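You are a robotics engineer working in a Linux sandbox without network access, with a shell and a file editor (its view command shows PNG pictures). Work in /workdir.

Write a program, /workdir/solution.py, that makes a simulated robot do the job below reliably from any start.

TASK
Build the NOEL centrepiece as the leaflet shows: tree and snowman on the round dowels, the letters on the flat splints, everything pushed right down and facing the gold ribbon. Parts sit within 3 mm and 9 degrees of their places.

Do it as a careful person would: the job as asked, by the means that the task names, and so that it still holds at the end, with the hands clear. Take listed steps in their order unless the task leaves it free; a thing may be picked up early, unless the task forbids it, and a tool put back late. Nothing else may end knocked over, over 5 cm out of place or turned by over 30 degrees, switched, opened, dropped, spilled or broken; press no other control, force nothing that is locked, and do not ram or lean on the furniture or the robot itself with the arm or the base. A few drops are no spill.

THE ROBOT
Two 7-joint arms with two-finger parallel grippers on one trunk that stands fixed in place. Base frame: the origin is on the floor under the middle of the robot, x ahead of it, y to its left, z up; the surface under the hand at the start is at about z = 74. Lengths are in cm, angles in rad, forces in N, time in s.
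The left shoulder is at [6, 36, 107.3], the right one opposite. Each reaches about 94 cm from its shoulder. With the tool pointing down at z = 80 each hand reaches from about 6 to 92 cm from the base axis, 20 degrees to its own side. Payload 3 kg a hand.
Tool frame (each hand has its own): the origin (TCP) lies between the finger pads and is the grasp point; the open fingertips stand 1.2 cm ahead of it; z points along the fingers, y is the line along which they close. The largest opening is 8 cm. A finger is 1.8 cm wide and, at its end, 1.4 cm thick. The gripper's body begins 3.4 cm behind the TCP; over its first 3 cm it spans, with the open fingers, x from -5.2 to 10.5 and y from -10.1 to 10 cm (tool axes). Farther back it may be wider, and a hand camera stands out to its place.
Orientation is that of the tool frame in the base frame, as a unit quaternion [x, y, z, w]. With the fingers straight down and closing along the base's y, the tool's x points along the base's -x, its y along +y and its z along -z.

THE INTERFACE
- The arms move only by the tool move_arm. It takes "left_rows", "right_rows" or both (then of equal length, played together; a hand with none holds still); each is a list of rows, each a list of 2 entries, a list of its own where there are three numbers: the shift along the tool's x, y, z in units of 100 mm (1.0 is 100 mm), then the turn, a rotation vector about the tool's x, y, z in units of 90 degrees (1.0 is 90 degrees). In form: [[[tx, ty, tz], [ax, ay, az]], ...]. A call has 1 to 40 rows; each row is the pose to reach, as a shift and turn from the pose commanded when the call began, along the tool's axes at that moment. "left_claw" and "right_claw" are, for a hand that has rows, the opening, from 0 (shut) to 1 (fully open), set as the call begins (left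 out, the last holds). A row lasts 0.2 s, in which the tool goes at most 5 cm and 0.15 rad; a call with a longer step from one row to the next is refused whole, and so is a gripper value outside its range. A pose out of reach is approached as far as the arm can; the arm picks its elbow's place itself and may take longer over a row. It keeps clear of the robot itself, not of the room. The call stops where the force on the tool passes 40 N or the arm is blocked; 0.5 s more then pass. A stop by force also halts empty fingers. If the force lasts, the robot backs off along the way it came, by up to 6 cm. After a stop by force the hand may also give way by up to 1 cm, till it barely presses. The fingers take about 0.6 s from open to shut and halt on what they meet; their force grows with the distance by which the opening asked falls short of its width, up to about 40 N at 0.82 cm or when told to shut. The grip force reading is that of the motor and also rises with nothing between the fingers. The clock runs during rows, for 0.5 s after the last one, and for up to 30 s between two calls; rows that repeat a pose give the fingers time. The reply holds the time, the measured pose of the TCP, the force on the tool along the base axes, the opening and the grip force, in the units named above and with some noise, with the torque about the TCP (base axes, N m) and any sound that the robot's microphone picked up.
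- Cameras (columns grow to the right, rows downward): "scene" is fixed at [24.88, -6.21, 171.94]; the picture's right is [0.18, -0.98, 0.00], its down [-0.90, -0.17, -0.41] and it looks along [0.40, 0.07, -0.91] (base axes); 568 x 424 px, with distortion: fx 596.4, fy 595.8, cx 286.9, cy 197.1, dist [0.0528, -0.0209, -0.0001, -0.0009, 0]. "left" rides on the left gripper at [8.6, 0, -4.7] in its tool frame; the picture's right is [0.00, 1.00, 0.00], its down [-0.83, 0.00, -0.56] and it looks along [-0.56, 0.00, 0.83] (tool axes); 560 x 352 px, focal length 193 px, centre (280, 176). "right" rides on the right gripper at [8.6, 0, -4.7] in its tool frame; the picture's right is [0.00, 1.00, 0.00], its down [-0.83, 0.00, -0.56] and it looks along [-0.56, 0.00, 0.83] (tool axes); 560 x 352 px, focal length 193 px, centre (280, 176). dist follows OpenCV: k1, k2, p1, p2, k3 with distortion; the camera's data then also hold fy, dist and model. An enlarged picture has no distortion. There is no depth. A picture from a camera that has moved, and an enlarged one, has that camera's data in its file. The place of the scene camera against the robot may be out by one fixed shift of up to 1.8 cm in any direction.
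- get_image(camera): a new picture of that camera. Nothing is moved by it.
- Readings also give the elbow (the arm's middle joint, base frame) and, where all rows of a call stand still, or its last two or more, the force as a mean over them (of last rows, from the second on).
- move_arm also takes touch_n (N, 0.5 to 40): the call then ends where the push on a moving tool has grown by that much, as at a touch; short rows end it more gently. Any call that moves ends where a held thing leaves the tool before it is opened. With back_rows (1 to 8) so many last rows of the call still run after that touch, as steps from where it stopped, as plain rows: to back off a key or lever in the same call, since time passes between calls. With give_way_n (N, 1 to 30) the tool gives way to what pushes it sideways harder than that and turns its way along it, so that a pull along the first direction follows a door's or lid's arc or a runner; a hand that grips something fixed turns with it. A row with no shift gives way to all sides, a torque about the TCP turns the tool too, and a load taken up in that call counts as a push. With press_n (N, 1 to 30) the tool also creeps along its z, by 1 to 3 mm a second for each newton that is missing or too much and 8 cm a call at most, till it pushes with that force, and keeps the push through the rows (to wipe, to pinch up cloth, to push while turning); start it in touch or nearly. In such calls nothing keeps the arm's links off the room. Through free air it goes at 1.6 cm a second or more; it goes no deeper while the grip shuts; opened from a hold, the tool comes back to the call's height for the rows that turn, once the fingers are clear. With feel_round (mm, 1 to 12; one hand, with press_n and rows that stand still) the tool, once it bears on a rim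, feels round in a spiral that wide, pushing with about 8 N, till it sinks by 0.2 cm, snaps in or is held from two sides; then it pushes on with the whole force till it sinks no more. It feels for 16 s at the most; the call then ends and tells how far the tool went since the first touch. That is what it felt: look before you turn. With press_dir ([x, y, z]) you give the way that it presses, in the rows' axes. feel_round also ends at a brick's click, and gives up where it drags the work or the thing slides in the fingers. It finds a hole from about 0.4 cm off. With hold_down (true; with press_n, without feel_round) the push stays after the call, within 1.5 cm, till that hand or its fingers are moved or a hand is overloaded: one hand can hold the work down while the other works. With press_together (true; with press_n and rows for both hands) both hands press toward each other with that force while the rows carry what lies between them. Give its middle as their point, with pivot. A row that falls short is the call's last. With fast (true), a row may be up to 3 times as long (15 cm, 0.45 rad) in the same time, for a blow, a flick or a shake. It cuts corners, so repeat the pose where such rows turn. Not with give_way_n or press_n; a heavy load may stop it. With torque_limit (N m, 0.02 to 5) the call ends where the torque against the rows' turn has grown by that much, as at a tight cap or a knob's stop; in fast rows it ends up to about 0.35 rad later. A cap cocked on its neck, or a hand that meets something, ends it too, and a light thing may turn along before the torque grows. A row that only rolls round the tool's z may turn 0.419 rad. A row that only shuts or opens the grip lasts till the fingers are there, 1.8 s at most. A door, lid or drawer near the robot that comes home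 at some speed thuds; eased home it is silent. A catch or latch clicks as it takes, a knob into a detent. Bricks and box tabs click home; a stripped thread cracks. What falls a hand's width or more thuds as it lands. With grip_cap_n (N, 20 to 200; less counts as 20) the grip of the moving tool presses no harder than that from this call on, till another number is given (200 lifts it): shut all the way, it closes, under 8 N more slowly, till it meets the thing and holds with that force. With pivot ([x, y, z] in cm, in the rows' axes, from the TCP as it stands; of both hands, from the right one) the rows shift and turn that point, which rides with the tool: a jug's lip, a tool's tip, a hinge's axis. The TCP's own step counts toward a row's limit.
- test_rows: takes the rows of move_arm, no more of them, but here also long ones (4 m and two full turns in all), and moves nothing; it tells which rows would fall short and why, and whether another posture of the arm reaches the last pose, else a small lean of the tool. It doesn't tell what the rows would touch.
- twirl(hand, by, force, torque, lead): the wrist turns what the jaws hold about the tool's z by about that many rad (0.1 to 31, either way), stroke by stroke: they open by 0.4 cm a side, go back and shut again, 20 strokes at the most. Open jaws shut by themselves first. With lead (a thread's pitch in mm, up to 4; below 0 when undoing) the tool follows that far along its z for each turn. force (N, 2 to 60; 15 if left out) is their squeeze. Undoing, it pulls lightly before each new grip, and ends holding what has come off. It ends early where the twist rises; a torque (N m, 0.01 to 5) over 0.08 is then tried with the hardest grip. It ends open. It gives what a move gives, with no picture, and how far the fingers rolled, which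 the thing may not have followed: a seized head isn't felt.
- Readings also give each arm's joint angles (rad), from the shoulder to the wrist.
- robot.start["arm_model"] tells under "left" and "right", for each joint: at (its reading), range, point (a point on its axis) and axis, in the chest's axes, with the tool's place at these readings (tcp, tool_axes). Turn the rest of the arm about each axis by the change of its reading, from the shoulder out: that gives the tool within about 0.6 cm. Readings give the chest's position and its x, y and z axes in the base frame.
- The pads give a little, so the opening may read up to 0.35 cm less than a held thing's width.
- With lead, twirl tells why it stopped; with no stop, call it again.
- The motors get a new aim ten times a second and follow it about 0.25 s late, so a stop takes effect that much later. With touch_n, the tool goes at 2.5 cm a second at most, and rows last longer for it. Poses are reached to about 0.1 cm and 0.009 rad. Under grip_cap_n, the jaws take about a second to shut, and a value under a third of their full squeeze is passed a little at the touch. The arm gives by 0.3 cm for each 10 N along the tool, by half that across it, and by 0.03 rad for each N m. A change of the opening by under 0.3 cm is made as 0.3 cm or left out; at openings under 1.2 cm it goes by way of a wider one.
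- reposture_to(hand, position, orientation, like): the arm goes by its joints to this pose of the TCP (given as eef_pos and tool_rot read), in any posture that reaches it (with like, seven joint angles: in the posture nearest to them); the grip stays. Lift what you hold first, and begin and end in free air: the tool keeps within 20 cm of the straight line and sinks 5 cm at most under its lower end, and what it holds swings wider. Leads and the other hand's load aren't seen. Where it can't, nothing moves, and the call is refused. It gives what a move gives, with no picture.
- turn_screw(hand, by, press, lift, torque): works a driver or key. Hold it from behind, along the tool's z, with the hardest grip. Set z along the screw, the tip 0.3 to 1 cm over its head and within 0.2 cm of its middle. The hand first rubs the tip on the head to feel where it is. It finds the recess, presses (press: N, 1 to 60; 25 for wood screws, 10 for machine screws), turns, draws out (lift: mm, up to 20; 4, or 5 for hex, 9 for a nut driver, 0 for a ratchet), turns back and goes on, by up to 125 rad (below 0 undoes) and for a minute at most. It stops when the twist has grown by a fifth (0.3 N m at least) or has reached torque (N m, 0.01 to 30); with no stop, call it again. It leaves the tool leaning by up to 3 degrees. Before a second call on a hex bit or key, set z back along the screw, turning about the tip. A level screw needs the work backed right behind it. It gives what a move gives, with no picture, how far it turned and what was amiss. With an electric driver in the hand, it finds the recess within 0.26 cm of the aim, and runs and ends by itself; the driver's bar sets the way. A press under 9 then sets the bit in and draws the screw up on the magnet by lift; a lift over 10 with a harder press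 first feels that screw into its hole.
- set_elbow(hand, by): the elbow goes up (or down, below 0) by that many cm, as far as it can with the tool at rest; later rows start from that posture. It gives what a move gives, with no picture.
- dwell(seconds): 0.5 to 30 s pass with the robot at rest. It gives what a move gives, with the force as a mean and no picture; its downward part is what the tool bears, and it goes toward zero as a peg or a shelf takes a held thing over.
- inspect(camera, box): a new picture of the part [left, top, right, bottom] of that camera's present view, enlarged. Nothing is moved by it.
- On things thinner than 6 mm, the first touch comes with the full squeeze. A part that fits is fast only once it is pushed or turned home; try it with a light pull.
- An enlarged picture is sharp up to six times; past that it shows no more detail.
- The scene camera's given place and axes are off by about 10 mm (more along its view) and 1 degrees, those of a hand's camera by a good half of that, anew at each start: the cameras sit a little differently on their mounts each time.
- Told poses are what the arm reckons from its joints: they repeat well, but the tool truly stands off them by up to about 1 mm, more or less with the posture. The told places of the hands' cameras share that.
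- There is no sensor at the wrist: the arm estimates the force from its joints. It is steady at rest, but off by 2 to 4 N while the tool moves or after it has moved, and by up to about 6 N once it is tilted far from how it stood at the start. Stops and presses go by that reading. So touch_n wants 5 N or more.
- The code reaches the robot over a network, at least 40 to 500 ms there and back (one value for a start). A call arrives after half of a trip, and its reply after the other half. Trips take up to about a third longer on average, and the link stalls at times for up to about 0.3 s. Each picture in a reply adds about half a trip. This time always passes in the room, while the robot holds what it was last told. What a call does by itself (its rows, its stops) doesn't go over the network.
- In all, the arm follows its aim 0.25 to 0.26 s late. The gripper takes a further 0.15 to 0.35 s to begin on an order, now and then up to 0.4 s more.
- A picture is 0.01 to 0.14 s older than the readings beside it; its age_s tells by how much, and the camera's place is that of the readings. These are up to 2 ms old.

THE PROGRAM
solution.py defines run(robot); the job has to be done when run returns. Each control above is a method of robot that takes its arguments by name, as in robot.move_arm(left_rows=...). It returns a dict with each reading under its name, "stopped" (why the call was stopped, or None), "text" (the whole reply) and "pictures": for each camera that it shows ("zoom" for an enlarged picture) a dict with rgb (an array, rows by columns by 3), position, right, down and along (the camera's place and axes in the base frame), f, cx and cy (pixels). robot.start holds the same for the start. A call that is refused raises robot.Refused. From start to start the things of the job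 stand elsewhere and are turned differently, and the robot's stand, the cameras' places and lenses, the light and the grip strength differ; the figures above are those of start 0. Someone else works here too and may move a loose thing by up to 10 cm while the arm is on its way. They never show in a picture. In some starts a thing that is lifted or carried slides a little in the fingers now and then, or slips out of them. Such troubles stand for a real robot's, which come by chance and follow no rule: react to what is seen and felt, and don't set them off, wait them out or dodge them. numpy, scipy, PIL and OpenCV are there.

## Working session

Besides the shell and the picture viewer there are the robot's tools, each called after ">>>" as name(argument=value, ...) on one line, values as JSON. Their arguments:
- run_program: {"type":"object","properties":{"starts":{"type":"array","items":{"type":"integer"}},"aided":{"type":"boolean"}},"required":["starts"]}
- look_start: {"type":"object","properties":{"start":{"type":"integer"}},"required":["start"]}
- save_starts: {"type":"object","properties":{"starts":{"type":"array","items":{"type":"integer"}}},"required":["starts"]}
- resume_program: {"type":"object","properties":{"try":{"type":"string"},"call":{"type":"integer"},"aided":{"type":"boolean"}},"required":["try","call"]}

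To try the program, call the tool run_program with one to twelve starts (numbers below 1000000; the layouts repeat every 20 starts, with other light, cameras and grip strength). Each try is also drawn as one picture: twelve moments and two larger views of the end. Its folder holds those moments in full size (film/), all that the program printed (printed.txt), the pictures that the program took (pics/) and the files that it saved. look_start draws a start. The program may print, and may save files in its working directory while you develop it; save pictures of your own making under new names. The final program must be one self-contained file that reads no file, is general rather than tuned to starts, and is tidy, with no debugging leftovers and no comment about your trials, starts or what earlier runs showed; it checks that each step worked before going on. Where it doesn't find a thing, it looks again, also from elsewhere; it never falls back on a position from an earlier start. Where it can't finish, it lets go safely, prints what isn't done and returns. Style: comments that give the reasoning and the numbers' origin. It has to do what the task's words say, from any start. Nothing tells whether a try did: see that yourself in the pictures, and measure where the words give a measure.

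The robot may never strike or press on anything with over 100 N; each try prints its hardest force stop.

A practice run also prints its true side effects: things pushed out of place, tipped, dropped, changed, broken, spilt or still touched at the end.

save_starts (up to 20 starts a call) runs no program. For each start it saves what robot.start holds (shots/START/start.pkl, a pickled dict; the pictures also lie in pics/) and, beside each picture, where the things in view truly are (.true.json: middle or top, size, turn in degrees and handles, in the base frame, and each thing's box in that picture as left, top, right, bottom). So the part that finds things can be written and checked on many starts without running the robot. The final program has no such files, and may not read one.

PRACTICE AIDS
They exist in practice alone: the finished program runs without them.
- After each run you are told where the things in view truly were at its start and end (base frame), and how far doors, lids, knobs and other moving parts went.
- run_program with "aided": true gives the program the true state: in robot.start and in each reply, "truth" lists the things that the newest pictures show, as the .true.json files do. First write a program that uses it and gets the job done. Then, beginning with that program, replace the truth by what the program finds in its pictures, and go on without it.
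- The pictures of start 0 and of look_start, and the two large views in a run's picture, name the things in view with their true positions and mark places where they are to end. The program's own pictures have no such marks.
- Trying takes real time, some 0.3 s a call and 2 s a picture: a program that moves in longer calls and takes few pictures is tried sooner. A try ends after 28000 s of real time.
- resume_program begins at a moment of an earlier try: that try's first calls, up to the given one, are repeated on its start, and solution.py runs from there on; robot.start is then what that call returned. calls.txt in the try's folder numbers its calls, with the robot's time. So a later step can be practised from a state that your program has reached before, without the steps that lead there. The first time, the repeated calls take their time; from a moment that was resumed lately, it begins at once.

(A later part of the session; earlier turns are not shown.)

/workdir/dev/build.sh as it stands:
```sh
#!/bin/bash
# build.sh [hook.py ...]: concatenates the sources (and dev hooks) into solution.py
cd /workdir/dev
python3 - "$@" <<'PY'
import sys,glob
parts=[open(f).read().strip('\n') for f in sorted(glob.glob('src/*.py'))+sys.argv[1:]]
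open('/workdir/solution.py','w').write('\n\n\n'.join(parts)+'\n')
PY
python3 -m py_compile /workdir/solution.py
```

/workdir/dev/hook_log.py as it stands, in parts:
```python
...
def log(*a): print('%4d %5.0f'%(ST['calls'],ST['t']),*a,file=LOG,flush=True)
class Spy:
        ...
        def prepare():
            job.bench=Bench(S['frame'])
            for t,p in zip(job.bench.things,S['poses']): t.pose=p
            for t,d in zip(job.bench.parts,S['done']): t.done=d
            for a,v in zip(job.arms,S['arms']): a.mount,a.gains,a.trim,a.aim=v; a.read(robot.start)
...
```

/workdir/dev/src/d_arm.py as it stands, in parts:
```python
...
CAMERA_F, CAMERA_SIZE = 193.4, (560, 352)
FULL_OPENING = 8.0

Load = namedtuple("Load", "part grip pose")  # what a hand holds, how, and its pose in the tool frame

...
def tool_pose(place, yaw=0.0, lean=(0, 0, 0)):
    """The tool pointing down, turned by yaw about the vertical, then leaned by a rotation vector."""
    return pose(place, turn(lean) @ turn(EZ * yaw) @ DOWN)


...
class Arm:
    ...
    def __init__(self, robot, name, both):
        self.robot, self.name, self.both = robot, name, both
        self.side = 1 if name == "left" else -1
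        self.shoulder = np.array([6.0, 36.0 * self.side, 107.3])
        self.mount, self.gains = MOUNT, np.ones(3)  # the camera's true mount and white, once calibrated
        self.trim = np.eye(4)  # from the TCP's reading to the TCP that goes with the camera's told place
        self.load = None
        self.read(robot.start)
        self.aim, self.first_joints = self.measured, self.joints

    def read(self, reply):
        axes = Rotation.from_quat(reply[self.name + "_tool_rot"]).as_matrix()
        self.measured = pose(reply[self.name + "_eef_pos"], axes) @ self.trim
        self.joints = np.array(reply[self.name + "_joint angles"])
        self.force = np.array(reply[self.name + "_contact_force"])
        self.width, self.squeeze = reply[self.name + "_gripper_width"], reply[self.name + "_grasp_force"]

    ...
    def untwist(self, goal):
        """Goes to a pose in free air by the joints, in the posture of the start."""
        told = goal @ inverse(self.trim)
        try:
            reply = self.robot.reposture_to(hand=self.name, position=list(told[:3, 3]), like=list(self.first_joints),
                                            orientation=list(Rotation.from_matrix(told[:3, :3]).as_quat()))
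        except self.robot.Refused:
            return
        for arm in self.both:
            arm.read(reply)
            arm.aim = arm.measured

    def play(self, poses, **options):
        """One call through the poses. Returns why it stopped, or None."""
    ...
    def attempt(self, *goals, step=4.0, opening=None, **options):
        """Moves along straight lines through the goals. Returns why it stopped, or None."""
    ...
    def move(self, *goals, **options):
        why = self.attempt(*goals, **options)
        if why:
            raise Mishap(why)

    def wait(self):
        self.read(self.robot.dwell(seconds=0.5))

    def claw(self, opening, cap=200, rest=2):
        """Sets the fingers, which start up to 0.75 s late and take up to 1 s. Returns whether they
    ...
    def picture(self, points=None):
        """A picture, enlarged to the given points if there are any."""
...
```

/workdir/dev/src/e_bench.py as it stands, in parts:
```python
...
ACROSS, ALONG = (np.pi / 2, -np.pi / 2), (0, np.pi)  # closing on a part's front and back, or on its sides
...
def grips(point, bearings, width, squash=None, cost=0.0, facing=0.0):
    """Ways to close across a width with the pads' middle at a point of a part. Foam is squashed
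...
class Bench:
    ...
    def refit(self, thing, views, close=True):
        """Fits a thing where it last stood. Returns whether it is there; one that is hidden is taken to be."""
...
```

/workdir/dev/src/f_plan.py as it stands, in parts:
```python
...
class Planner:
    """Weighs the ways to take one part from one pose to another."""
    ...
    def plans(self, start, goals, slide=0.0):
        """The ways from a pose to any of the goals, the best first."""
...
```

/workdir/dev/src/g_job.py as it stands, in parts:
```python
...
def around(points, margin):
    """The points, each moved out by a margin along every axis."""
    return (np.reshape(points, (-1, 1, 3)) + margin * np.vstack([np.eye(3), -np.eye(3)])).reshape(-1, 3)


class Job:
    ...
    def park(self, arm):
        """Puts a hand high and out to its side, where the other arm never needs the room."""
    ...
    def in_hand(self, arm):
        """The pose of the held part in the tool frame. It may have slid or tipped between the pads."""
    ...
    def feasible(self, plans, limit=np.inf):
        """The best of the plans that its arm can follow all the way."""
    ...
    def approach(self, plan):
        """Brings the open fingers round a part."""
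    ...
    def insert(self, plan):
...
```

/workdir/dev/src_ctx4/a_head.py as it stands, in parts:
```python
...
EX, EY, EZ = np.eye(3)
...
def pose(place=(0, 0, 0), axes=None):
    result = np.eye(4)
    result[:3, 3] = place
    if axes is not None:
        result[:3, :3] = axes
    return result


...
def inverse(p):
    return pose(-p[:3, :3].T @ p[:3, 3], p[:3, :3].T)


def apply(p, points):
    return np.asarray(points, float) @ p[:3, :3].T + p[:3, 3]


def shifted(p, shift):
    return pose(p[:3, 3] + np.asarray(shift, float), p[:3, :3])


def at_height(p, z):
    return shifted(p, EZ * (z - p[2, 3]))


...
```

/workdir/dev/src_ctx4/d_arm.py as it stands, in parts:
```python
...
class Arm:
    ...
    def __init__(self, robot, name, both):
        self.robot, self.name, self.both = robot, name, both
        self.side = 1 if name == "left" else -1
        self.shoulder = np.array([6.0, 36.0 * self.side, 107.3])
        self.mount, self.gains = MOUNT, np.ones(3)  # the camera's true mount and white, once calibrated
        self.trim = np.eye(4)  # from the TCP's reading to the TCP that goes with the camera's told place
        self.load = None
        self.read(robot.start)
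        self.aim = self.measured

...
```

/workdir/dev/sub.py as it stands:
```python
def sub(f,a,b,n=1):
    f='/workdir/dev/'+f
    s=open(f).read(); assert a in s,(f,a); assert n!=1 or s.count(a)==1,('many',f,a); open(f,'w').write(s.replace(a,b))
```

>>> resume_program(try="026_start4", call=786)

```text
start 4: the program ran to its end; ended at 1666 s after 637 calls; force stops 0; side effects: none; picture: runs/030_start4/film.png
truly, at the start (base frame, cm): round bamboo dowel middle [59.1, 18.9, 80.4], turned -90.0 degrees; round bamboo dowel middle [59.1, 15.0, 80.4], turned -90.0 degrees; flat bamboo splint middle [39.3, 21.8, 76.5], turned -90.0 degrees; flat bamboo splint middle [39.3, 19.2, 76.5], turned -90.0 degrees; largest green tree tier middle [50.8, 9.0, 75.9], turned -90.0 degrees; large green tree tier middle [34.9, 27.8, 75.9], turned 79.0 degrees; small green tree tier middle [33.3, -0.6, 75.7], turned -169.0 degrees; smallest green tree tier middle [42.8, 8.8, 75.9], turned -90.0 degrees; gold tree star middle [62.3, 13.7, 77.1], turned 97.0 degrees; snowman body middle [68.3, -35.5, 76.2], turned -165.0 degrees; snowman head middle [54.7, -34.7, 76.6], turned -124.0 degrees; black snowman hat middle [60.2, -46.2, 75.9], turned 101.0 degrees; red letter n middle [49.2, -43.6, 78.0], turned 164.0 degrees; red letter o middle [43.5, -29.1, 78.0], turned -63.0 degrees; red letter e middle [35.9, -46.1, 78.0], turned 28.0 degrees; red letter l middle [50.8, -27.9, 78.0], turned 93.0 degrees
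truly, at the end (base frame, cm): largest green tree tier middle [48.4, -2.8, 78.7], turned -101.0 degrees; large green tree tier middle [48.3, -2.8, 80.7], turned -62.0 degrees; small green tree tier middle [48.3, -2.9, 82.7], turned -12.0 degrees; smallest green tree tier middle [48.3, -2.9, 84.7], turned -102.0 degrees; gold tree star middle [48.3, -2.9, 87.9], turned 90.0 degrees; snowman body middle [48.4, -17.1, 79.9], turned -84.0 degrees; snowman head middle [47.8, -17.1, 83.9], turned -88.0 degrees; black snowman hat middle [48.3, -17.1, 86.7], turned 149.0 degrees; red letter n middle [42.2, -1.1, 80.8], turned -90.0 degrees; red letter o middle [43.5, -29.1, 78.0], turned -63.0 degrees; red letter e middle [35.9, -46.1, 78.0], turned 28.0 degrees; red letter l middle [37.8, -18.7, 77.6], turned -90.0 degrees
the L: it is not in the hand
the L: it is not on its seat
Not done: the L, the O, the E
```

```bash
cd /workdir/runs/030_start4; cut -c1-210 log.txt | grep -v "   test" | head -150; grep -c "   test" log.txt
```

```text
 786     0 == BUILD 14 the N
 788   983    twisted [-2.43  1.14  2.44  2.61 -0.62  1.55  0.38]
 789   984    untwist right [-2.39  1.15  2.42  2.6  -0.64  1.57  0.4 ] (np.float64(0.02142197276867643), np.float64(0.005344793640143778))
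 790   984 PICK the N right cost 1.59 w 2.0 open 3.4 at [0.  0.  5.3] from [ 49.2 -43.7  77.8] yaw -15 to [42.2  0.7 77.6] yaw 90 lean [-24.   0.] rise 0.00 q [-2.39  1.15  2.42  2.6  -0.64  1.57  0.4 ]
 790   984    twisted [-2.39  1.15  2.42  2.6  -0.64  1.57  0.4 ]
 791   985    untwist right [-2.37  1.17  2.41  2.6  -0.66  1.59  0.42] (np.float64(0.046640453743420573), np.float64(0.004600178586169771))
 794   988    refit the N True [1] sc 0.99 seen 20 d [0.02 0.01 0.05] r [-0.1  0.3 -0.1] n1
 797   992    refit the N True [2] sc 0.99 seen 18 d [0.02 0.02 0.01] r [-0.   0.1 -0.1] n1
 798   994    STOP row 3 (right hand): the held thing left the tool [] [51.0, -44.06, 80.32] [1.4, -0.1, 3.7]
 805  1002    close 1.67 False 1.73 1.6
 806  1002    hand w 1.73 N 1.6 rel [-0.04  0.06  0.04] [ 0.3 -0.3 -0. ] [3] sc 0.99 seen 17 n 1 z 80.39 F [1.7 0.6 2.1]
 810  1006    refit the N True [4] sc 0.99 seen 18 d [-0.   -0.02 -0.  ] r [-0.  -0.   0.2] n1
 811  1008    STOP row 2 (right hand): the held thing left the tool [] [51.01, -44.08, 80.38] [1.8, 0.2, 1.8]
 817  1015    close 1.67 False 1.76 2.7
 818  1015    hand w 1.76 N 2.7 rel [-0.07  0.05  0.11] [ 0.1 -0.5  0. ] [5] sc 0.99 seen 17 n 1 z 80.46 F [1.8 0.2 1.8]
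 822  1020    refit the N True [6] sc 0.99 seen 19 d [-0.02 -0.   -0.01] r [0.  0.  0.1] n1
 823  1021    STOP row 2 (right hand): the held thing left the tool [] [51.02, -44.07, 80.42] [1.3, 0.2, 4.7]
 828  1027    close 1.67 False 1.73 3.0
 829  1027    hand w 1.73 N 3.0 rel [-0.08  0.05  0.12] [ 0.2 -0.5  0.1] [7] sc 0.99 seen 17 n 1 z 80.49 F [2.1 0.1 1.8]
 833  1031    refit the N True [8] sc 0.99 seen 19 d [-0.02 -0.01  0.01] r [-0.  0.  0.] n1
 834  1033    STOP row 3 (right hand): the held thing left the tool [] [51.02, -44.07, 80.48] [2.1, 0.1, 1.3]
 841  1041    close 1.67 False 1.69 3.4
 842  1041    hand w 1.69 N 3.4 rel [-0.11  0.05  0.2 ] [ 0.1 -0.5  0.1] [9] sc 0.99 seen 16 n 1 z 80.57 F [1.7 0.4 1.9]
 846  1046    refit the N True [10] sc 0.98 seen 19 d [-0.01 -0.01 -0.  ] r [ 0.1 -0.  -0. ] n1
 847  1047    STOP row 3 (right hand): the held thing left the tool [] [51.06, -44.05, 80.52] [1.9, 0.6, 1.6]
 854  1055    close 1.67 False 1.73 1.5
 855  1055    hand w 1.73 N 1.5 rel [-0.09  0.05  0.17] [ 0.2 -0.7  0.1] [11] sc 0.99 seen 17 n 1 z 80.54 F [ 1.2 -0.1  0.4]
 858  1059    hand w 1.76 N 3.5 rel [-0.11  0.05  0.24] [ 0.1 -0.9 -0.1] [12] sc 0.99 seen 17 n 1 z 83.58 F [ 1.4  2.3 -0.2]
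 864  1067    sight [-0.01 -0.03  0.05] [13] sc 0.72 seen 4 d [-0.09 -0.08  0.03] r [-0.   0.2 -0. ] n1
 865  1069    STOP row 3 (right hand): the held thing left the tool [] [42.33, 0.76, 97.31] [-0.7, 0.1, 0.0]
 866  1070    STOP row 1 (right hand): the held thing left the tool [] [42.26, 0.84, 97.31] [-0.8, 0.0, -0.2]
 867  1071    STOP row 1 (right hand): the held thing left the tool [] [42.26, 0.84, 97.31] [-0.9, 0.1, -0.2]
 869  1073    hand w 1.73 N 4.9 rel [-0.32  0.04  0.61] [ 0.  -3.6  0.2] [14] sc 0.96 seen 14 n 1 z 97.35 F [-0.9  0.  -0.2]
 870  1074    STOP row 1 (right hand): the held thing left the tool [] [42.2, 0.8, 96.94] [-1.3, 1.7, 1.6]
 872  1079    hand w 1.84 N 7.4 rel [-0.41  0.05  0.72] [ 0.2 -4.   0.1] [15] sc 0.98 seen 17 n 1 z 86.22 F [-2.4 -0.5 -0.5]
 875  1083    hand w 1.87 N 7.9 rel [-0.42  0.04  0.75] [ 0.1 -4.1  0.1] [16] sc 0.99 seen 15 n 1 z 84.62 F [-4.3  0.2  1.1]
 875  1083    engage True foot [-0.03  0.   -0.55]
 876  1085    let go w 1.69 4.3 F [-3.7  0.2  3.5] foot [-0.02  0.02 -0.09]
 886  1097   examine the N (array([ 0.04,  0.  , -0.02]), 'yaw -0.2 tilt 0.2') [17] sc 0.98 seen 79
 886  1097 == BUILD 15 the L
 888  1101    twisted [-2.19  1.31  2.35  2.57 -0.77  1.72  0.55]
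 889  1103    untwist right [-2.6   1.01  2.53  2.62 -0.51  1.45  0.25] (np.float64(0.042070758751458), np.float64(0.004712337164626792))
 889  1103    twisted [-2.6   1.01  2.53  2.62 -0.51  1.45  0.25]
 890  1104    untwist right [-2.54  1.04  2.5   2.61 -0.55  1.48  0.29] (np.float64(0.02139963335752296), np.float64(0.0043366023860528504))
 891  1104    twisted [-2.54  1.04  2.5   2.61 -0.55  1.48  0.29]
 892  1105    untwist right [-2.48  1.08  2.47  2.61 -0.58  1.51  0.33] (np.float64(0.02139963335752296), np.float64(0.0043366023860528504))
 892  1105    twisted [-2.48  1.08  2.47  2.61 -0.58  1.51  0.33]
 893  1108    untwist right [-2.44  1.1   2.45  2.6  -0.61  1.53  0.36] (np.float64(0.025920482718928557), np.float64(0.0056669274751499086))
 894  1108    twisted [-2.44  1.1   2.45  2.6  -0.61  1.53  0.36]
 895  1109    untwist right [-2.4   1.14  2.43  2.6  -0.64  1.56  0.39] (np.float64(0.021372265357941886), np.float64(0.0043366023860528504))
 896  1109 PICK the L right cost 0.96 w 2.0 open 3.4 at [0.  1.4 5.3] from [ 50.8 -27.9  77.8] yaw 93 to [ 52.9 -31.   74.8] yaw -45 lean [ 0. -0.] rise 0.00 q [-2.4   1.14  2.43  2.6  -0.64  1.56  0.39]
 896  1109    twisted [-2.4   1.14  2.43  2.6  -0.64  1.56  0.39]
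 897  1110    untwist right [-2.37  1.16  2.41  2.6  -0.66  1.58  0.41] (np.float64(0.045856559289533645), np.float64(0.0043366023860528504))
 900  1115    refit the L True [18] sc 0.99 seen 21 d [0.02 0.02 0.04] r [-0.2 -0.2 -0. ] n1
 903  1119    refit the L True [19] sc 1.00 seen 20 d [ 0.    0.02 -0.  ] r [-0.  -0.  -0.1] n1
 908  1126    close 1.67 True 1.69 1.7
 909  1126    hand w 1.69 N 1.7 rel [-0.07  0.06  0.  ] [ 0.2 -0.  -0.3] [20] sc 0.99 seen 16 n 1 z 80.37 F [-0.5  0.4  0.8]
 912  1129    hand w 1.69 N 1.3 rel [-0.07  0.06  0.  ] [ 0.2 -0.1  0. ] [21] sc 0.99 seen 16 n 1 z 83.33 F [-0.5  2.2 -3.2]
 914  1134    hand w 1.69 N 1.2 rel [-0.05  0.05  0.05] [ 0.1 -0.  -0.1] [22] sc 0.99 seen 14 n 1 z 86.10 F [ 0.2  1.2 -1.3]
 916  1138    let go w 1.73 1.5 F [0.5 1.  2.6] foot [ 0.05 -0.07  0.06]
 922  1147    twisted [-2.24  1.28  2.36  2.58 -0.74  1.69  0.51]
 923  1148    untwist right [-2.23  1.27  2.36  2.58 -0.74  1.69  0.52] (np.float64(0.03366942558891661), np.float64(0.004976890590629829))
 924  1148 PICK the L right cost 1.28 w 1.6 open 3.0 at [0.  1.4 5.2] from [ 52.9 -31.   77.9] yaw 45 to [ 42.2 -19.1  77.6] yaw -0 lean [ -0. -12.] rise 0.00 q [-2.23  1.27  2.36  2.58 -0.74  1.69  0.52]
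 924  1148    twisted [-2.23  1.27  2.36  2.58 -0.74  1.69  0.52]
 925  1149    untwist right [-2.22  1.29  2.35  2.57 -0.75  1.7   0.53] (np.float64(0.03356510425493287), np.float64(0.004976890590629829))
 928  1152    refit the L True [23] sc 0.99 seen 29 d [ 0.   -0.    0.01] r [-0.2 -0.1 -0.5] n1
 931  1156    refit the L True [24] sc 0.99 seen 25 d [ 0. -0. -0.] r [-0.1  0.  -0.1] n1
 932  1159    STOP row 4 (right hand): the held thing left the tool [] [51.88, -29.97, 80.35] [-0.4, 0.6, -0.7]
 937  1164    close 1.25 False 1.3 1.8
 938  1164    hand w 1.3 N 1.8 rel [0.07 0.05 0.08] [ 0.1 -0.   0.2] [25] sc 0.99 seen 25 n 1 z 80.39 F [-0.6  0.6 -1.7]
 942  1169    refit the L True [26] sc 0.99 seen 25 d [ 0.01 -0.01 -0.01] r [-0.   0.  -0.2] n1
 943  1171    STOP row 4 (right hand): the held thing left the tool [] [51.88, -29.97, 80.36] [-0.6, 0.6, -1.7]
 949  1178    close 1.25 False 1.3 1.4
 950  1178    hand w 1.3 N 1.4 rel [0.09 0.06 0.12] [ 0.1 -0.1  0. ] [27] sc 0.99 seen 25 n 1 z 80.42 F [-0.7  0.6 -1.7]
 954  1182    refit the L True [28] sc 1.00 seen 25 d [ 0.01 -0.01  0.  ] r [-0.  0. -0.] n1
 955  1184    STOP row 4 (right hand): the held thing left the tool [] [51.89, -29.97, 80.39] [-0.6, 0.3, -1.6]
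 960  1189    close 1.25 False 1.33 3.1
 961  1189    hand w 1.33 N 3.1 rel [0.1  0.05 0.15] [ 0.2 -0.1  0.1] [29] sc 0.99 seen 25 n 1 z 80.44 F [-0.7  0.4 -1.5]
 965  1193    refit the L True [30] sc 0.99 seen 25 d [ 0.   -0.01 -0.  ] r [ 0.1 -0.1 -0. ] n1
 966  1195    STOP row 4 (right hand): the held thing left the tool [] [51.9, -29.97, 80.44] [0.5, -0.6, 1.1]
 973  1203    close 1.25 False 1.3 1.8
 974  1203    hand w 1.3 N 1.8 rel [0.29 0.05 0.14] [0.3 0.2 0.2] [31] sc 0.99 seen 25 n 1 z 80.45 F [-1.2  0.7 -1.3]
 978  1208    refit the L True [32] sc 1.00 seen 25 d [ 0.01 -0.01 -0.02] r [-0.1  0.  -0. ] n1
 980  1211    STOP row 4 (right hand): the held thing left the tool [] [51.67, -30.16, 80.46] [-0.4, 0.2, -1.3]
 984  1216    close 1.25 False 1.3 0.4
 986  1217    hand w 1.08 N 22.6 rel [0.05 0.07 0.22] [0.  0.1 0.2] [33] sc 0.99 seen 25 n 1 z 80.48 F [-0.9  0.4 -1.1]
 991  1224    hand w 1.22 N 0.1   n 0 z 83.47 F [-0.1  1.3 -2.3]
 991  1224   MISHAP in_hand it is not in the hand
 991  1224   MISHAP pick it is not in the hand
 991  1224   MISHAP pick it is not in the hand
1001  1238    twisted [-2.24  1.27  2.36  2.58 -0.74  1.68  0.52]
1002  1239    untwist right [-2.23  1.28  2.36  2.57 -0.75  1.69  0.52] (np.float64(0.07205120848124354), np.float64(0.0025965885373213887))
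1027  1259 find: missing [] found [('the L', [52.6, -31.3, 77.9], 0)] cpu 2
1029  1266    twisted [-2.15  1.36  2.33  2.57 -0.8   1.76  0.58]
1030  1268    untwist right [-2.59  1.01  2.53  2.62 -0.51  1.46  0.26] (np.float64(0.04416510832445936), np.float64(0.005016284513893666))
1031  1268 PICK the L right cost 1.28 w 1.6 open 3.0 at [0.  1.4 5.2] from [ 52.6 -31.3  77.9] yaw 44 to [ 42.2 -19.1  77.6] yaw -0 lean [ -0. -12.] rise 0.00 q [-2.59  1.01  2.53  2.62 -0.51  1.46  0.26]
1031  1268    twisted [-2.59  1.01  2.53  2.62 -0.51  1.46  0.26]
1032  1269    untwist right [-2.53  1.04  2.5   2.61 -0.55  1.49  0.3 ] (np.float64(0.08699310085043845), np.float64(0.0035850036419048893))
1035  1272    refit the L True [35] sc 1.00 seen 29 d [0.01 0.06 0.02] r [-0.2 -0.1  0. ] n1
1038  1276    refit the L True [36] sc 1.00 seen 25 d [0.02 0.06 0.  ] r [-0.1  0.1 -0.1] n1
1039  1278    STOP row 4 (right hand): the held thing left the tool [] [51.61, -30.27, 80.31] [0.1, -0.1, 0.3]
1044  1284    close 1.25 False 1.33 2.4
1045  1284    hand w 1.33 N 2.4 rel [0.02 0.05 0.05] [0.1 0.1 0.1] [37] sc 0.99 seen 24 n 1 z 80.36 F [-0.2  0.1 -0.3]
1049  1288    refit the L True [38] sc 0.99 seen 25 d [ 0.01 -0.01 -0.  ] r [-0.   0.  -0.4] n1
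1050  1291    STOP row 4 (right hand): the held thing left the tool [] [51.61, -30.23, 80.32] [0.1, 0.1, 0.0]
1057  1299    close 1.25 False 1.22 3.0
1058  1299    hand w 1.22 N 3.0 rel [0.07 0.06 0.13] [0.2 0.  0.1] [39] sc 0.99 seen 25 n 1 z 80.43 F [ 0.  -0.1 -0.9]
1062  1303    refit the L True [40] sc 0.99 seen 25 d [-0.    0.   -0.01] r [ 0.  0. -0.] n1
1063  1305    STOP row 4 (right hand): the held thing left the tool [] [51.6, -30.19, 80.38] [0.1, -1.2, -0.2]
1070  1313    close 1.25 False 1.3 1.7
1071  1313    hand w 1.3 N 1.7 rel [0.17 0.06 0.15] [0.1 0.2 0.1] [41] sc 0.98 seen 25 n 1 z 80.47 F [-0.6  0.8 -1.4]
1075  1318    refit the L True [42] sc 0.99 seen 25 d [ 0.   -0.01  0.  ] r [ 0.  -0.   0.1] n1
1077  1321    STOP row 4 (right hand): the held thing left the tool [] [51.47, -30.26, 80.41] [-0.2, 0.9, -1.3]
1084  1329    close 1.25 False 1.33 0.9
1085  1329    hand w 1.33 N 0.9 rel [0.03 0.06 0.11] [0.2 0.1 0. ] [43] sc 0.99 seen 24 n 1 z 80.50 F [-0.1  0.7 -0.7]
1089  1333    refit the L True [44] sc 0.99 seen 25 d [ 0.02 -0.02 -0.01] r [-0.   0.   0.1] n1
1090  1335    STOP row 4 (right hand): the held thing left the tool [] [51.48, -30.23, 80.35] [0.4, 0.2, -1.2]
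1096  1342    close 1.25 False 1.3 1.8
1097  1342    hand w 1.3 N 1.8 rel [-0.01  0.05  0.09] [0.1 0.  0.1] [45] sc 0.99 seen 24 n 1 z 80.40 F [-0.6  0.3 -0.9]
1100  1345    hand w 1.3 N 2.0 rel [-0.01  0.05  0.09] [0.1 0.1 0.1] [46] sc 0.99 seen 24 n 1 z 83.41 F [ 1.7  1.7 -3.7]
1106  1351    sight [0.05 0.03 0.06] [47] sc 0.93 seen 8 d [-0.05 -0.04  0.04] r [ 0.   0.1 -0.2] n1
1108  1353    hand w 1.3 N 2.1 rel [-0.03  0.05  0.09] [0.2 0.2 0.1] [48] sc 0.98 seen 24 n 1 z 88.26 F [-3.5 -0.8 -0.9]
1110  1355    hand w 1.3 N 1.7 rel [-0.02  0.05  0.08] [0.1 0.1 0.1] [49] sc 0.97 seen 24 n 1 z 85.58 F [-1.4  0.4 -1.3]
1113  1359    hand w 1.3 N 1.9 rel [-0.11  0.06 -0.05] [ 0.7 -2.  -0.2] [50] sc 0.85 seen 22 n 1 z 83.81 F [-1.4 -0.2  0.3]
1113  1359    engage True foot [ 0.31 -0.11 -0.35]
1114  1360    let go w 1.33 2.4 F [-1.3 -0.1  1.1] foot [ 0.3  -0.14  0.1 ]
1124  1370   examine the L  [51] sc 0.15 seen 61
1124  1370   MISHAP examine it is not on its seat
1124  1370   MISHAP insert it is not on its seat
1128  1376    twisted [-2.35  1.19  2.4   2.6  -0.67  1.6   0.44]
1129  1376    untwist right [-2.33  1.2   2.39  2.59 -0.69  1.62  0.45] (np.float64(0.04455440812657905), np.float64(0.003715717228271997))
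1154  1396 find: missing ['the L'] found [] cpu 3
1156  1403    twisted [-2.32  1.2   2.39  2.59 -0.69  1.62  0.46]
1157  1404    untwist right [-2.3   1.22  2.38  2.58 -0.7   1.64  0.47] (np.float64(0.04691275838980569), np.float64(0.004403200958123405))
1182  1424 find: missing ['the L'] found [] cpu 2
1184  1431    twisted [-2.3   1.22  2.38  2.58 -0.7   1.64  0.47]
1185  1432    untwist right [-2.28  1.24  2.37  2.58 -0.72  1.65  0.49] (np.float64(0.06277318716677831), np.float64(0.003715717228271997))
1210  1452 find: missing ['the L'] found [] cpu 3
1212  1459    twisted [-2.15  1.35  2.34  2.57 -0.8   1.76  0.58]
1213  1460    untwist right [-2.6   1.    2.53  2.62 -0.51  1.46  0.26] (np.float64(0.061313917257943586), np.float64(0.003780773844849863))
1238  1480 find: missing ['the L'] found [] cpu 3
1240  1487    twisted [-2.14  1.36  2.34  2.57 -0.8   1.77  0.59]
1241  1489    untwist right [-2.6   1.01  2.53  2.62 -0.51  1.46  0.25] (np.float64(0.023102261651686565), np.float64(0.00402801002568111))
1260  1503 find: missing ['the L'] found [] cpu 2
1262  1509    twisted [-2.28  1.24  2.37  2.59 -0.72  1.65  0.48]
1263  1510    untwist right [-2.27  1.24  2.37  2.58 -0.72  1.66  0.49] (np.float64(0.07699742175769264), np.float64(0.005161698226382841))
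1282  1524 find: missing ['the L'] found [] cpu 2
1284  1531    twisted [-2.27  1.24  2.37  2.58 -0.72  1.66  0.49]
1285  1532    untwist right [-2.25  1.25  2.37  2.58 -0.73  1.67  0.5 ] (np.float64(0.008344578028007501), np.float64(0.004365745841734108))
1309  1550 find: missing ['the L'] found [] cpu 2
8
```

View /workdir/runs/030_start4/film.png

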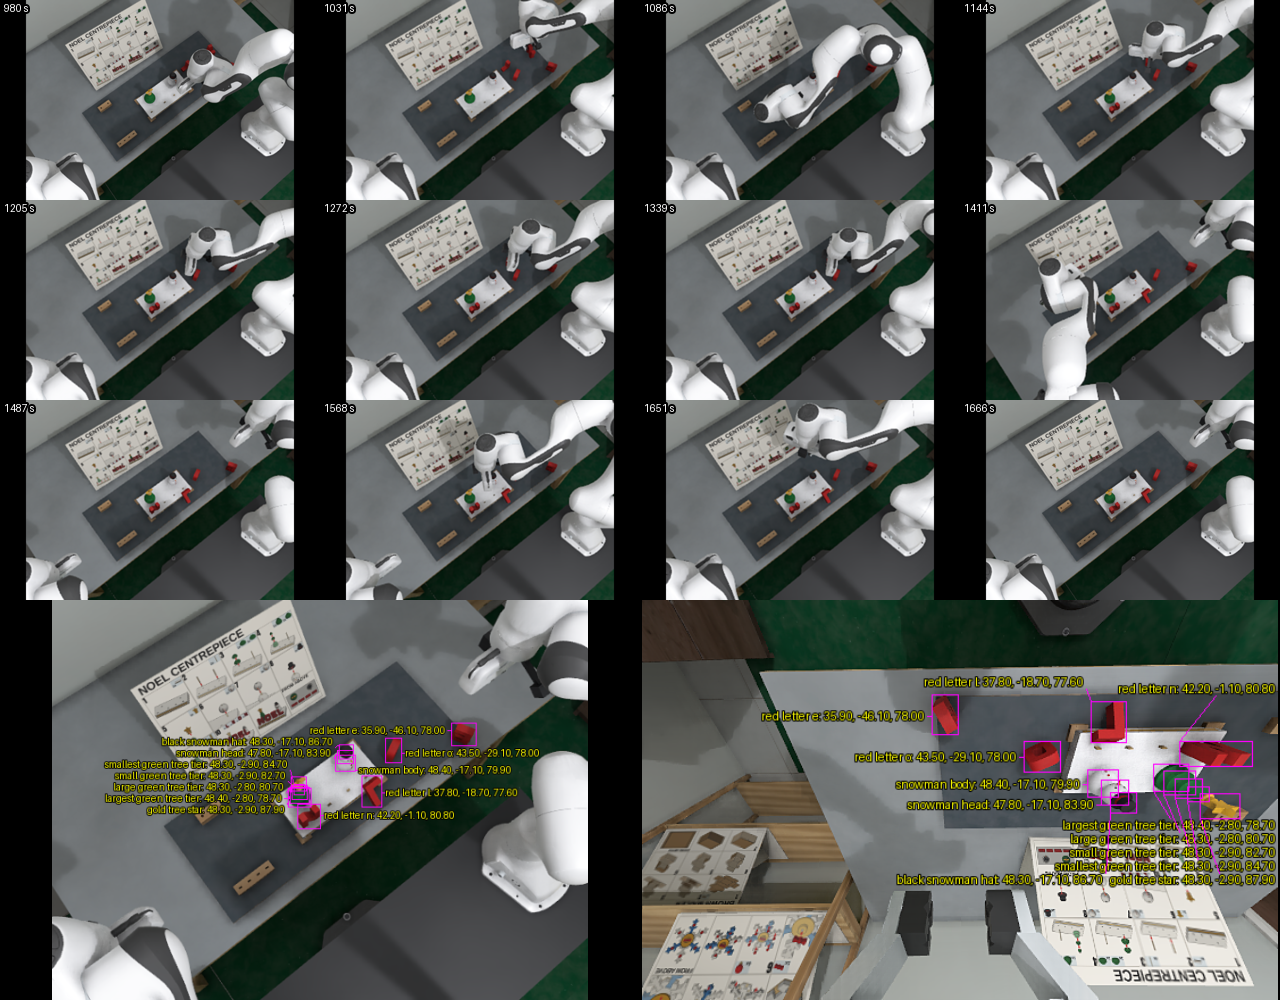

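```bash
cd /workdir/runs/030_start4; ls ov | grep jpg | sed -n '14,17p;47,52p'; python3 - <<'EOF'
import cv2,glob,numpy as np
fs=[glob.glob('ov/%03d_*.jpg'%k)[0] for k in (15,16,49,50)]
im=[cv2.imread(f) for f in fs]
cv2.imwrite('/tmp/m.png',np.vstack([np.hstack(im[:2]),np.hstack(im[2:])]))
EOF
```

```text
014_hand_N.jpg
015_hand_N.jpg
016_hand_N.jpg
017_exam_N.jpg
048_hand_L.jpg
049_hand_L.jpg
050_hand_L.jpg
051_exam_L.jpg
```

View /tmp/m.png

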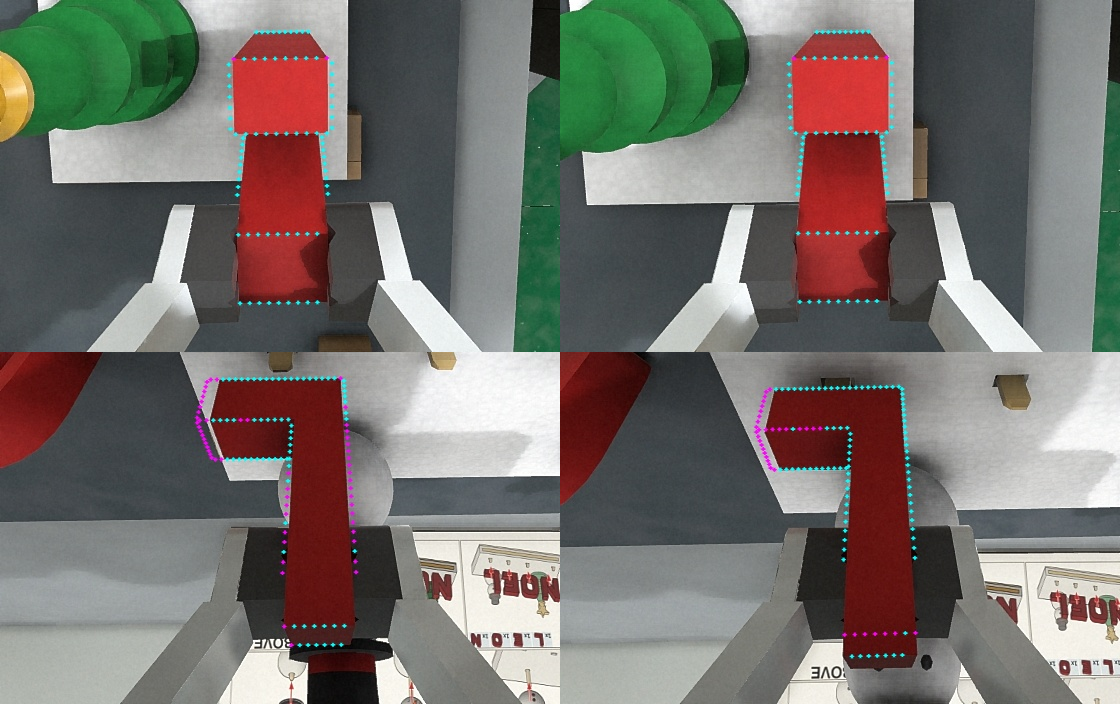

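```bash
cd /workdir/dev; cat > hook_tip.py <<'EOF'
def series(arm,cmd,cap,n=4):
    arm.play([arm.aim]*2,**{arm.name+'_claw':cmd/8},grip_cap_n=cap); out=[(arm.width,arm.squeeze)]
    for _ in range(n): arm.wait(); out.append((arm.width,arm.squeeze))
    log('   series',round(cmd,2),cap,' '.join('%.2f/%.1f'%o for o in out))
def work(job):
    job.prepare(); b=job.bench; arm=job.arms[1]; robot=arm.robot
    g=tool_pose((60,-36,108)); arm.attempt(at_height(arm.aim,108),g); log('q',arm.joints)
    r=robot.set_elbow(hand='right',by=40); arm.read(r); arm.aim=arm.measured; log('elbow',arm.joints,r['text'][:200])
    arm.untwist(g); log('q',arm.joints)
    job.park(arm); log('q',arm.joints)
    for idx,u,bearings,w in ((16,0,ACROSS,2.0),(15,-1.4,ALONG,1.6),(17,0,ALONG,4.5)):
        part=b.parts[idx]
        part.grips=[g for g in grips((0,-u,5.5),bearings,w) if abs(g.tool[2,2])>0.99]
        plan=job.feasible(Planner(b,[arm],part).plans(part.pose,[part.pose]))
        if not plan: log('no plan'); continue
        job.approach(plan)
        for z in (6.6,6.3,6.1,5.9,5.6):
            b.refit(part,[arm.picture(around(apply(part.pose,part.shape.corners),0.8))])
            arm.move(shifted(part.pose@plan.grip.tool,EZ*(z-5.5)),step=0.5); log('z',z,part.name)
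            series(arm,0,20,5); arm.picture(around(apply(part.pose,part.shape.corners),0.8)); arm.claw(plan.opening)
        arm.move(shifted(arm.aim,EZ*8))
Job.work=work
EOF
./build.sh hook_log.py hook_tip.py
```

```text
(no output)
```

>>> resume_program(try="026_start4", call=786)

```text
start 4: the program ran to its end; ended at 1157 s after 146 calls; force stops 0; side effects: none; picture: runs/031_start4/film.png
truly, at the start (base frame, cm): round bamboo dowel middle [59.1, 18.9, 80.4], turned -90.0 degrees; round bamboo dowel middle [59.1, 15.0, 80.4], turned -90.0 degrees; flat bamboo splint middle [39.3, 21.8, 76.5], turned -90.0 degrees; flat bamboo splint middle [39.3, 19.2, 76.5], turned -90.0 degrees; largest green tree tier middle [50.8, 9.0, 75.9], turned -90.0 degrees; large green tree tier middle [34.9, 27.8, 75.9], turned 79.0 degrees; small green tree tier middle [33.3, -0.6, 75.7], turned -169.0 degrees; smallest green tree tier middle [42.8, 8.8, 75.9], turned -90.0 degrees; gold tree star middle [62.3, 13.7, 77.1], turned 97.0 degrees; snowman body middle [68.3, -35.5, 76.2], turned -165.0 degrees; snowman head middle [54.7, -34.7, 76.6], turned -124.0 degrees; black snowman hat middle [60.2, -46.2, 75.9], turned 101.0 degrees; red letter n middle [49.2, -43.6, 78.0], turned 164.0 degrees; red letter o middle [43.5, -29.1, 78.0], turned -63.0 degrees; red letter e middle [35.9, -46.1, 78.0], turned 28.0 degrees; red letter l middle [50.8, -27.9, 78.0], turned 93.0 degrees
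truly, at the end (base frame, cm): largest green tree tier middle [48.4, -2.8, 78.7], turned -101.0 degrees; large green tree tier middle [48.3, -2.8, 80.7], turned -62.0 degrees; small green tree tier middle [48.3, -2.9, 82.7], turned -12.0 degrees; smallest green tree tier middle [48.3, -2.9, 84.7], turned -102.0 degrees; gold tree star middle [48.3, -2.9, 87.9], turned 90.0 degrees; snowman body middle [48.4, -17.1, 79.9], turned -84.0 degrees; snowman head middle [47.8, -17.1, 83.9], turned -88.0 degrees; black snowman hat middle [48.4, -17.1, 86.7], turned 149.0 degrees; red letter n middle [49.2, -43.6, 78.0], turned 164.0 degrees; red letter o middle [43.5, -29.1, 78.0], turned -63.0 degrees; red letter e middle [36.0, -45.8, 78.0], turned 28.0 degrees; red letter l middle [50.8, -27.9, 78.0], turned 93.0 degrees; white foam plinth middle [45.8, -9.9, 76.3], turned -90.0 degrees; centrepiece work board middle [48.8, -10.0, 75.6], turned -90.0 degrees
```

```bash
cd /workdir/runs/031_start4; cut -c1-210 log.txt | grep -v "   test" | grep -v refit
```

```text
 787   983 q [-1.86  0.13  1.9   2.09 -0.14  1.09  0.1 ]
 788   984 elbow [-1.86  0.13  1.9   2.09 -0.14  1.09  0.1 ] time_s: 984.2
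left_eef_pos: [36.01, 43.6, 112.26]
left_tool_rot: [0.002, 1.0, 0.003, -0.001]
left_contact_force: [0.4, 1.0, -0.1]
left_wrist_torque: [-0.16, 0.03, -0.06]
left_gripper_width: 0.86
left_
 788   984    twisted [-1.86  0.13  1.9   2.09 -0.14  1.09  0.1 ]
 789   985    untwist right [-1.65  0.26  1.73  2.08 -0.28  1.12  0.21] (np.float64(0.06571232685716868), np.float64(0.004600178586169771))
 789   985 q [-1.65  0.26  1.73  2.08 -0.28  1.12  0.21]
 791   988    twisted [-2.44  1.11  2.44  2.6  -0.61  1.54  0.38]
 792   989    untwist right [-2.4   1.14  2.42  2.6  -0.64  1.57  0.39] (np.float64(0.040378806275272204), np.float64(0.002618601846924575))
 792   989 q [-2.4   1.14  2.42  2.6  -0.64  1.57  0.39]
 792   989    twisted [-2.4   1.14  2.42  2.6  -0.64  1.57  0.39]
 793   990    untwist right [-2.36  1.17  2.41  2.59 -0.66  1.59  0.42] (np.float64(0.053942279566347055), np.float64(0.002618601846924575))
 794   990    twisted [-2.36  1.17  2.41  2.59 -0.66  1.59  0.42]
 795   991    untwist right [-2.33  1.19  2.4   2.59 -0.68  1.61  0.44] (np.float64(0.03940751503090475), np.float64(0.002618601846924575))
 802  1002 z 6.6 the O
 808  1009    series 0 20 1.01/10.8 0.94/23.0 0.94/22.6 0.94/23.3 0.94/23.2 0.94/23.2
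 814  1015 z 6.3 the O
 820  1022    series 0 20 1.01/16.3 0.97/17.7 0.97/17.7 0.97/17.9 0.97/17.5 0.97/18.4
 826  1028 z 6.1 the O
 832  1036    series 0 20 1.04/17.7 1.01/16.9 1.01/16.5 1.01/17.6 1.01/17.0 1.01/17.2
 838  1041 z 5.9 the O
 844  1049    series 0 20 1.01/17.6 1.01/17.6 1.01/17.7 1.01/17.1 1.01/17.2 1.01/17.4
 850  1055 z 5.6 the O
 856  1063    series 0 20 1.01/15.0 0.97/21.9 0.97/22.3 0.97/21.5 0.97/21.8 0.97/21.7
 861  1068 no plan
 863  1073    twisted [-2.34  1.19  2.4   2.6  -0.68  1.6   0.44]
 864  1074    untwist right [-2.33  1.19  2.4   2.59 -0.69  1.61  0.44] (np.float64(0.05396077358512368), np.float64(0.007020587477238909))
 865  1074    twisted [-2.33  1.19  2.4   2.59 -0.69  1.61  0.44]
 866  1075    untwist right [-2.31  1.21  2.39  2.59 -0.7   1.62  0.46] (np.float64(0.029740204195287435), np.float64(0.007020587477238909))
 873  1085 z 6.6 the E
 879  1093    series 0 20 2.30/16.0 2.27/17.2 2.27/16.9 2.27/17.3 2.27/16.9 2.27/17.2
 885  1099 z 6.3 the E
 891  1108    series 0 20 2.30/15.8 2.30/16.0 2.30/15.8 2.30/15.9 2.30/16.0 2.30/15.5
 897  1114 z 6.1 the E
 903  1121    series 0 20 2.95/14.7 2.34/15.0 2.30/17.0 2.27/16.9 2.27/16.9 2.27/16.8
 909  1127 z 5.9 the E
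 915  1136    series 0 20 2.30/17.0 2.30/16.5 2.30/16.3 2.30/16.8 2.30/17.0 2.30/16.8
 921  1142 z 5.6 the E
 927  1150    series 0 20 2.38/17.9 2.30/16.4 2.30/16.2 2.30/16.1 2.30/16.2 2.30/16.0
 932  1157 END cpu 2 real 69 {'move_arm': (41, 26), 'set_elbow': (1, 0), 'reposture_to': (6, 2), 'test_rows': (4, 0), 'get_image': (2, 1), 'inspect': (22, 8), 'dwell': (70, 31)}
```

```bash
cd /workdir/dev; cat > hook_tip.py <<'EOF'
def work(job):
    job.prepare(); b=job.bench; arm=job.arms[1]; robot=arm.robot
    log('q',arm.joints, arm.first_joints)
    g=tool_pose((60,-36,108)); arm.attempt(at_height(arm.aim,108),g); log('q',arm.joints)
    for like in ([0,0,0,2.08,0,1.06,0],):
        r=robot.reposture_to(hand='right',position=[60.,-36.,108.],orientation=[0.,1.,0.,0.],like=like); arm.read(r); arm.aim=arm.measured; log('re',arm.joints,r['text'][-300:],r['stopped'])
    arm.attempt(tool_pose((36,-44,112))); log('home',arm.joints)
    arm.attempt(tool_pose((72,-36,108))); log('far',arm.joints)
    r=robot.set_elbow(hand='right',by=40); arm.read(r); arm.aim=arm.measured; log('elbow',arm.joints,r['text'][-200:])
    arm.attempt(tool_pose((36,-44,112))); log('home',arm.joints)
Job.work=work
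EOF
./build.sh hook_log.py hook_tip.py
```

```text
(no output)
```

>>> resume_program(try="026_start4", call=786)

```text
start 4: the program ran to its end; ended at 996 s after 6 calls; force stops 0; side effects: none; picture: runs/032_start4/film.png
truly, at the start (base frame, cm): round bamboo dowel middle [59.1, 18.9, 80.4], turned -90.0 degrees; round bamboo dowel middle [59.1, 15.0, 80.4], turned -90.0 degrees; flat bamboo splint middle [39.3, 21.8, 76.5], turned -90.0 degrees; flat bamboo splint middle [39.3, 19.2, 76.5], turned -90.0 degrees; largest green tree tier middle [50.8, 9.0, 75.9], turned -90.0 degrees; large green tree tier middle [34.9, 27.8, 75.9], turned 79.0 degrees; small green tree tier middle [33.3, -0.6, 75.7], turned -169.0 degrees; smallest green tree tier middle [42.8, 8.8, 75.9], turned -90.0 degrees; gold tree star middle [62.3, 13.7, 77.1], turned 97.0 degrees; snowman body middle [68.3, -35.5, 76.2], turned -165.0 degrees; snowman head middle [54.7, -34.7, 76.6], turned -124.0 degrees; black snowman hat middle [60.2, -46.2, 75.9], turned 101.0 degrees; red letter n middle [49.2, -43.6, 78.0], turned 164.0 degrees; red letter o middle [43.5, -29.1, 78.0], turned -63.0 degrees; red letter e middle [35.9, -46.1, 78.0], turned 28.0 degrees; red letter l middle [50.8, -27.9, 78.0], turned 93.0 degrees
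truly, at the end (base frame, cm): flat bamboo splint middle [42.2, -19.0, 77.2], turned -89.0 degrees; largest green tree tier middle [48.4, -2.8, 78.7], turned -101.0 degrees; large green tree tier middle [48.3, -2.8, 80.7], turned -62.0 degrees; small green tree tier middle [48.3, -2.9, 82.7], turned -12.0 degrees; smallest green tree tier middle [48.3, -2.9, 84.7], turned -102.0 degrees; gold tree star middle [48.3, -2.9, 87.9], turned 90.0 degrees; snowman body middle [48.4, -17.1, 79.9], turned -84.0 degrees; snowman head middle [47.8, -17.1, 83.9], turned -88.0 degrees; black snowman hat middle [48.4, -17.1, 86.7], turned 149.0 degrees; red letter n middle [49.2, -43.6, 78.0], turned 164.0 degrees; red letter o middle [43.5, -29.1, 78.0], turned -63.0 degrees; red letter e middle [35.9, -46.1, 78.0], turned 28.0 degrees; red letter l middle [50.8, -27.9, 78.0], turned 93.0 degrees
```

```bash
cd /workdir/runs/032_start4; cut -c1-210 log.txt | grep -v "   test" | grep -v refit
```

```text
 786     0 q [-1.84  0.1   2.14  2.85 -0.24  0.36  0.53] [-1.84  0.1   2.14  2.85 -0.24  0.36  0.53]
 787   983 q [-1.86  0.13  1.9   2.09 -0.14  1.09  0.1 ]
 788   987 re [-0.13 -0.03  0.13  2.08  0.    1.09  0.  ] 
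right_gripper_width: 1.44
right_grasp_force: 0.0
right_joint angles: [-0.127, -0.026, 0.126, 2.077, 0.003, 1.094, 0.0]
right_elbow: [13.39, -35.89, 139.09]
chest position: [0.01, 0.01, 107.3]
chest axes: [[1.0, 0.0, 0.0], [0.0, 1.0, -0.0001], [0.0, 0.0001, 1.0]]
stops so far: 2, the hardest at 40 N None
 789   990 home [-0.21 -0.81 -0.05  2.66 -0.03  1.28 -0.24]
 790   992 far [-0.08  0.35  0.09  1.59 -0.04  1.22  0.03]
 791   993 elbow [-0.08  0.34  0.09  1.59 -0.04  1.22  0.03] ight hand out of reach, approached as far as the arm can: row 1
chest position: [0.01, -0.0, 107.3]
chest axes: [[1.0, 0.0, 0.0], [0.0, 1.0, 0.0], [0.0, 0.0, 1.0]]
stops so far: 2, the hardest at 40 N
 792   996 home [-0.22 -0.81 -0.04  2.65 -0.02  1.29 -0.24]
 792   996 END cpu 1 real 4 {'move_arm': (4, 3), 'reposture_to': (1, 1), 'set_elbow': (1, 0)}
```

```bash
cd /workdir/dev; python3 - <<'EOF'
import sys; sys.path.insert(0,'/workdir/dev')
from sub import sub
f='src/d_arm.py'
sub(f,"self.aim, self.first_joints = self.measured, self.joints","self.aim = self.measured")
sub(f,"like=list(self.first_joints),","like=UNTWISTED,")
sub(f,"by the joints, in the posture of the start.","by the joints, with the elbow up.")
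sub(f,"FULL_OPENING = 8.0\n","FULL_OPENING = 8.0\nUNTWISTED = [0, -0.8, 0, 2.65, 0, 1.3, 0]  # joint angles with the hand pointing down near the shoulder\n")
EOF
cat > hook_tip.py <<'EOF'
def series(arm,cmd,n):
    arm.play([arm.aim]*2,**{arm.name+'_claw':cmd/8},grip_cap_n=200); out=[(arm.width,arm.squeeze)]
    for _ in range(n): arm.wait(); out.append((arm.width,arm.squeeze))
    log('   series',round(cmd,2),' '.join('%.2f/%.1f'%o for o in out))
def work(job):
    job.prepare(); b=job.bench; arm=job.arms[1]
    for idx,cmds in ((16,(1.67,1.67,1.55,1.55,1.55,1.55)),(8,(2.9,2.9,2.9,2.9)),(7,(3.7,3.7,3.7,3.7))):
        part=b.parts[idx]
        plan=job.feasible(Planner(b,[arm],part).plans(part.pose,[part.pose]))
        job.approach(plan)
        for k,cmd in enumerate(cmds):
          try:
            b.refit(part,[arm.picture(around(apply(part.pose,part.shape.corners),0.8))])
            g=part.pose@plan.grip.tool; arm.move(g,step=0.5); log('trial',part.name,cmd)
            series(arm,cmd,5); arm.load=Load(part,plan.grip,inverse(plan.grip.tool))
            series(arm,arm.width+(0.0,-0.2)[k%2],5); job.in_hand(arm); out=[]
            for j in range(5):
                arm.attempt(*[shifted(g,(dx,0,dz)) for dx,dz in ((0,1),(0,2),(1,2),(-1,2),(0,2),(0,1))],step=1); out.append((arm.width,arm.squeeze))
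            log('   moving',' '.join('%.2f/%.1f'%o for o in out))
            h=job.in_hand(arm); arm.attempt(at_height(arm.aim,arm.aim[2,3]-((arm.measured@h)[2,3]-part.pose[2,3])),step=0.3)
            part.pose=at_height(arm.measured@h,part.pose[2,3])
          except Mishap as e: log('fail',e)
          arm.claw(plan.opening); arm.load=None
          if part.pose is None: break
        arm.move(shifted(arm.aim,EZ*8))
Job.work=work
EOF
echo /workdir/runs/025_start4/state_07.pkl > resume.txt; ./build.sh hook_log.py hook_tip.py
```

```text
(no output)
```

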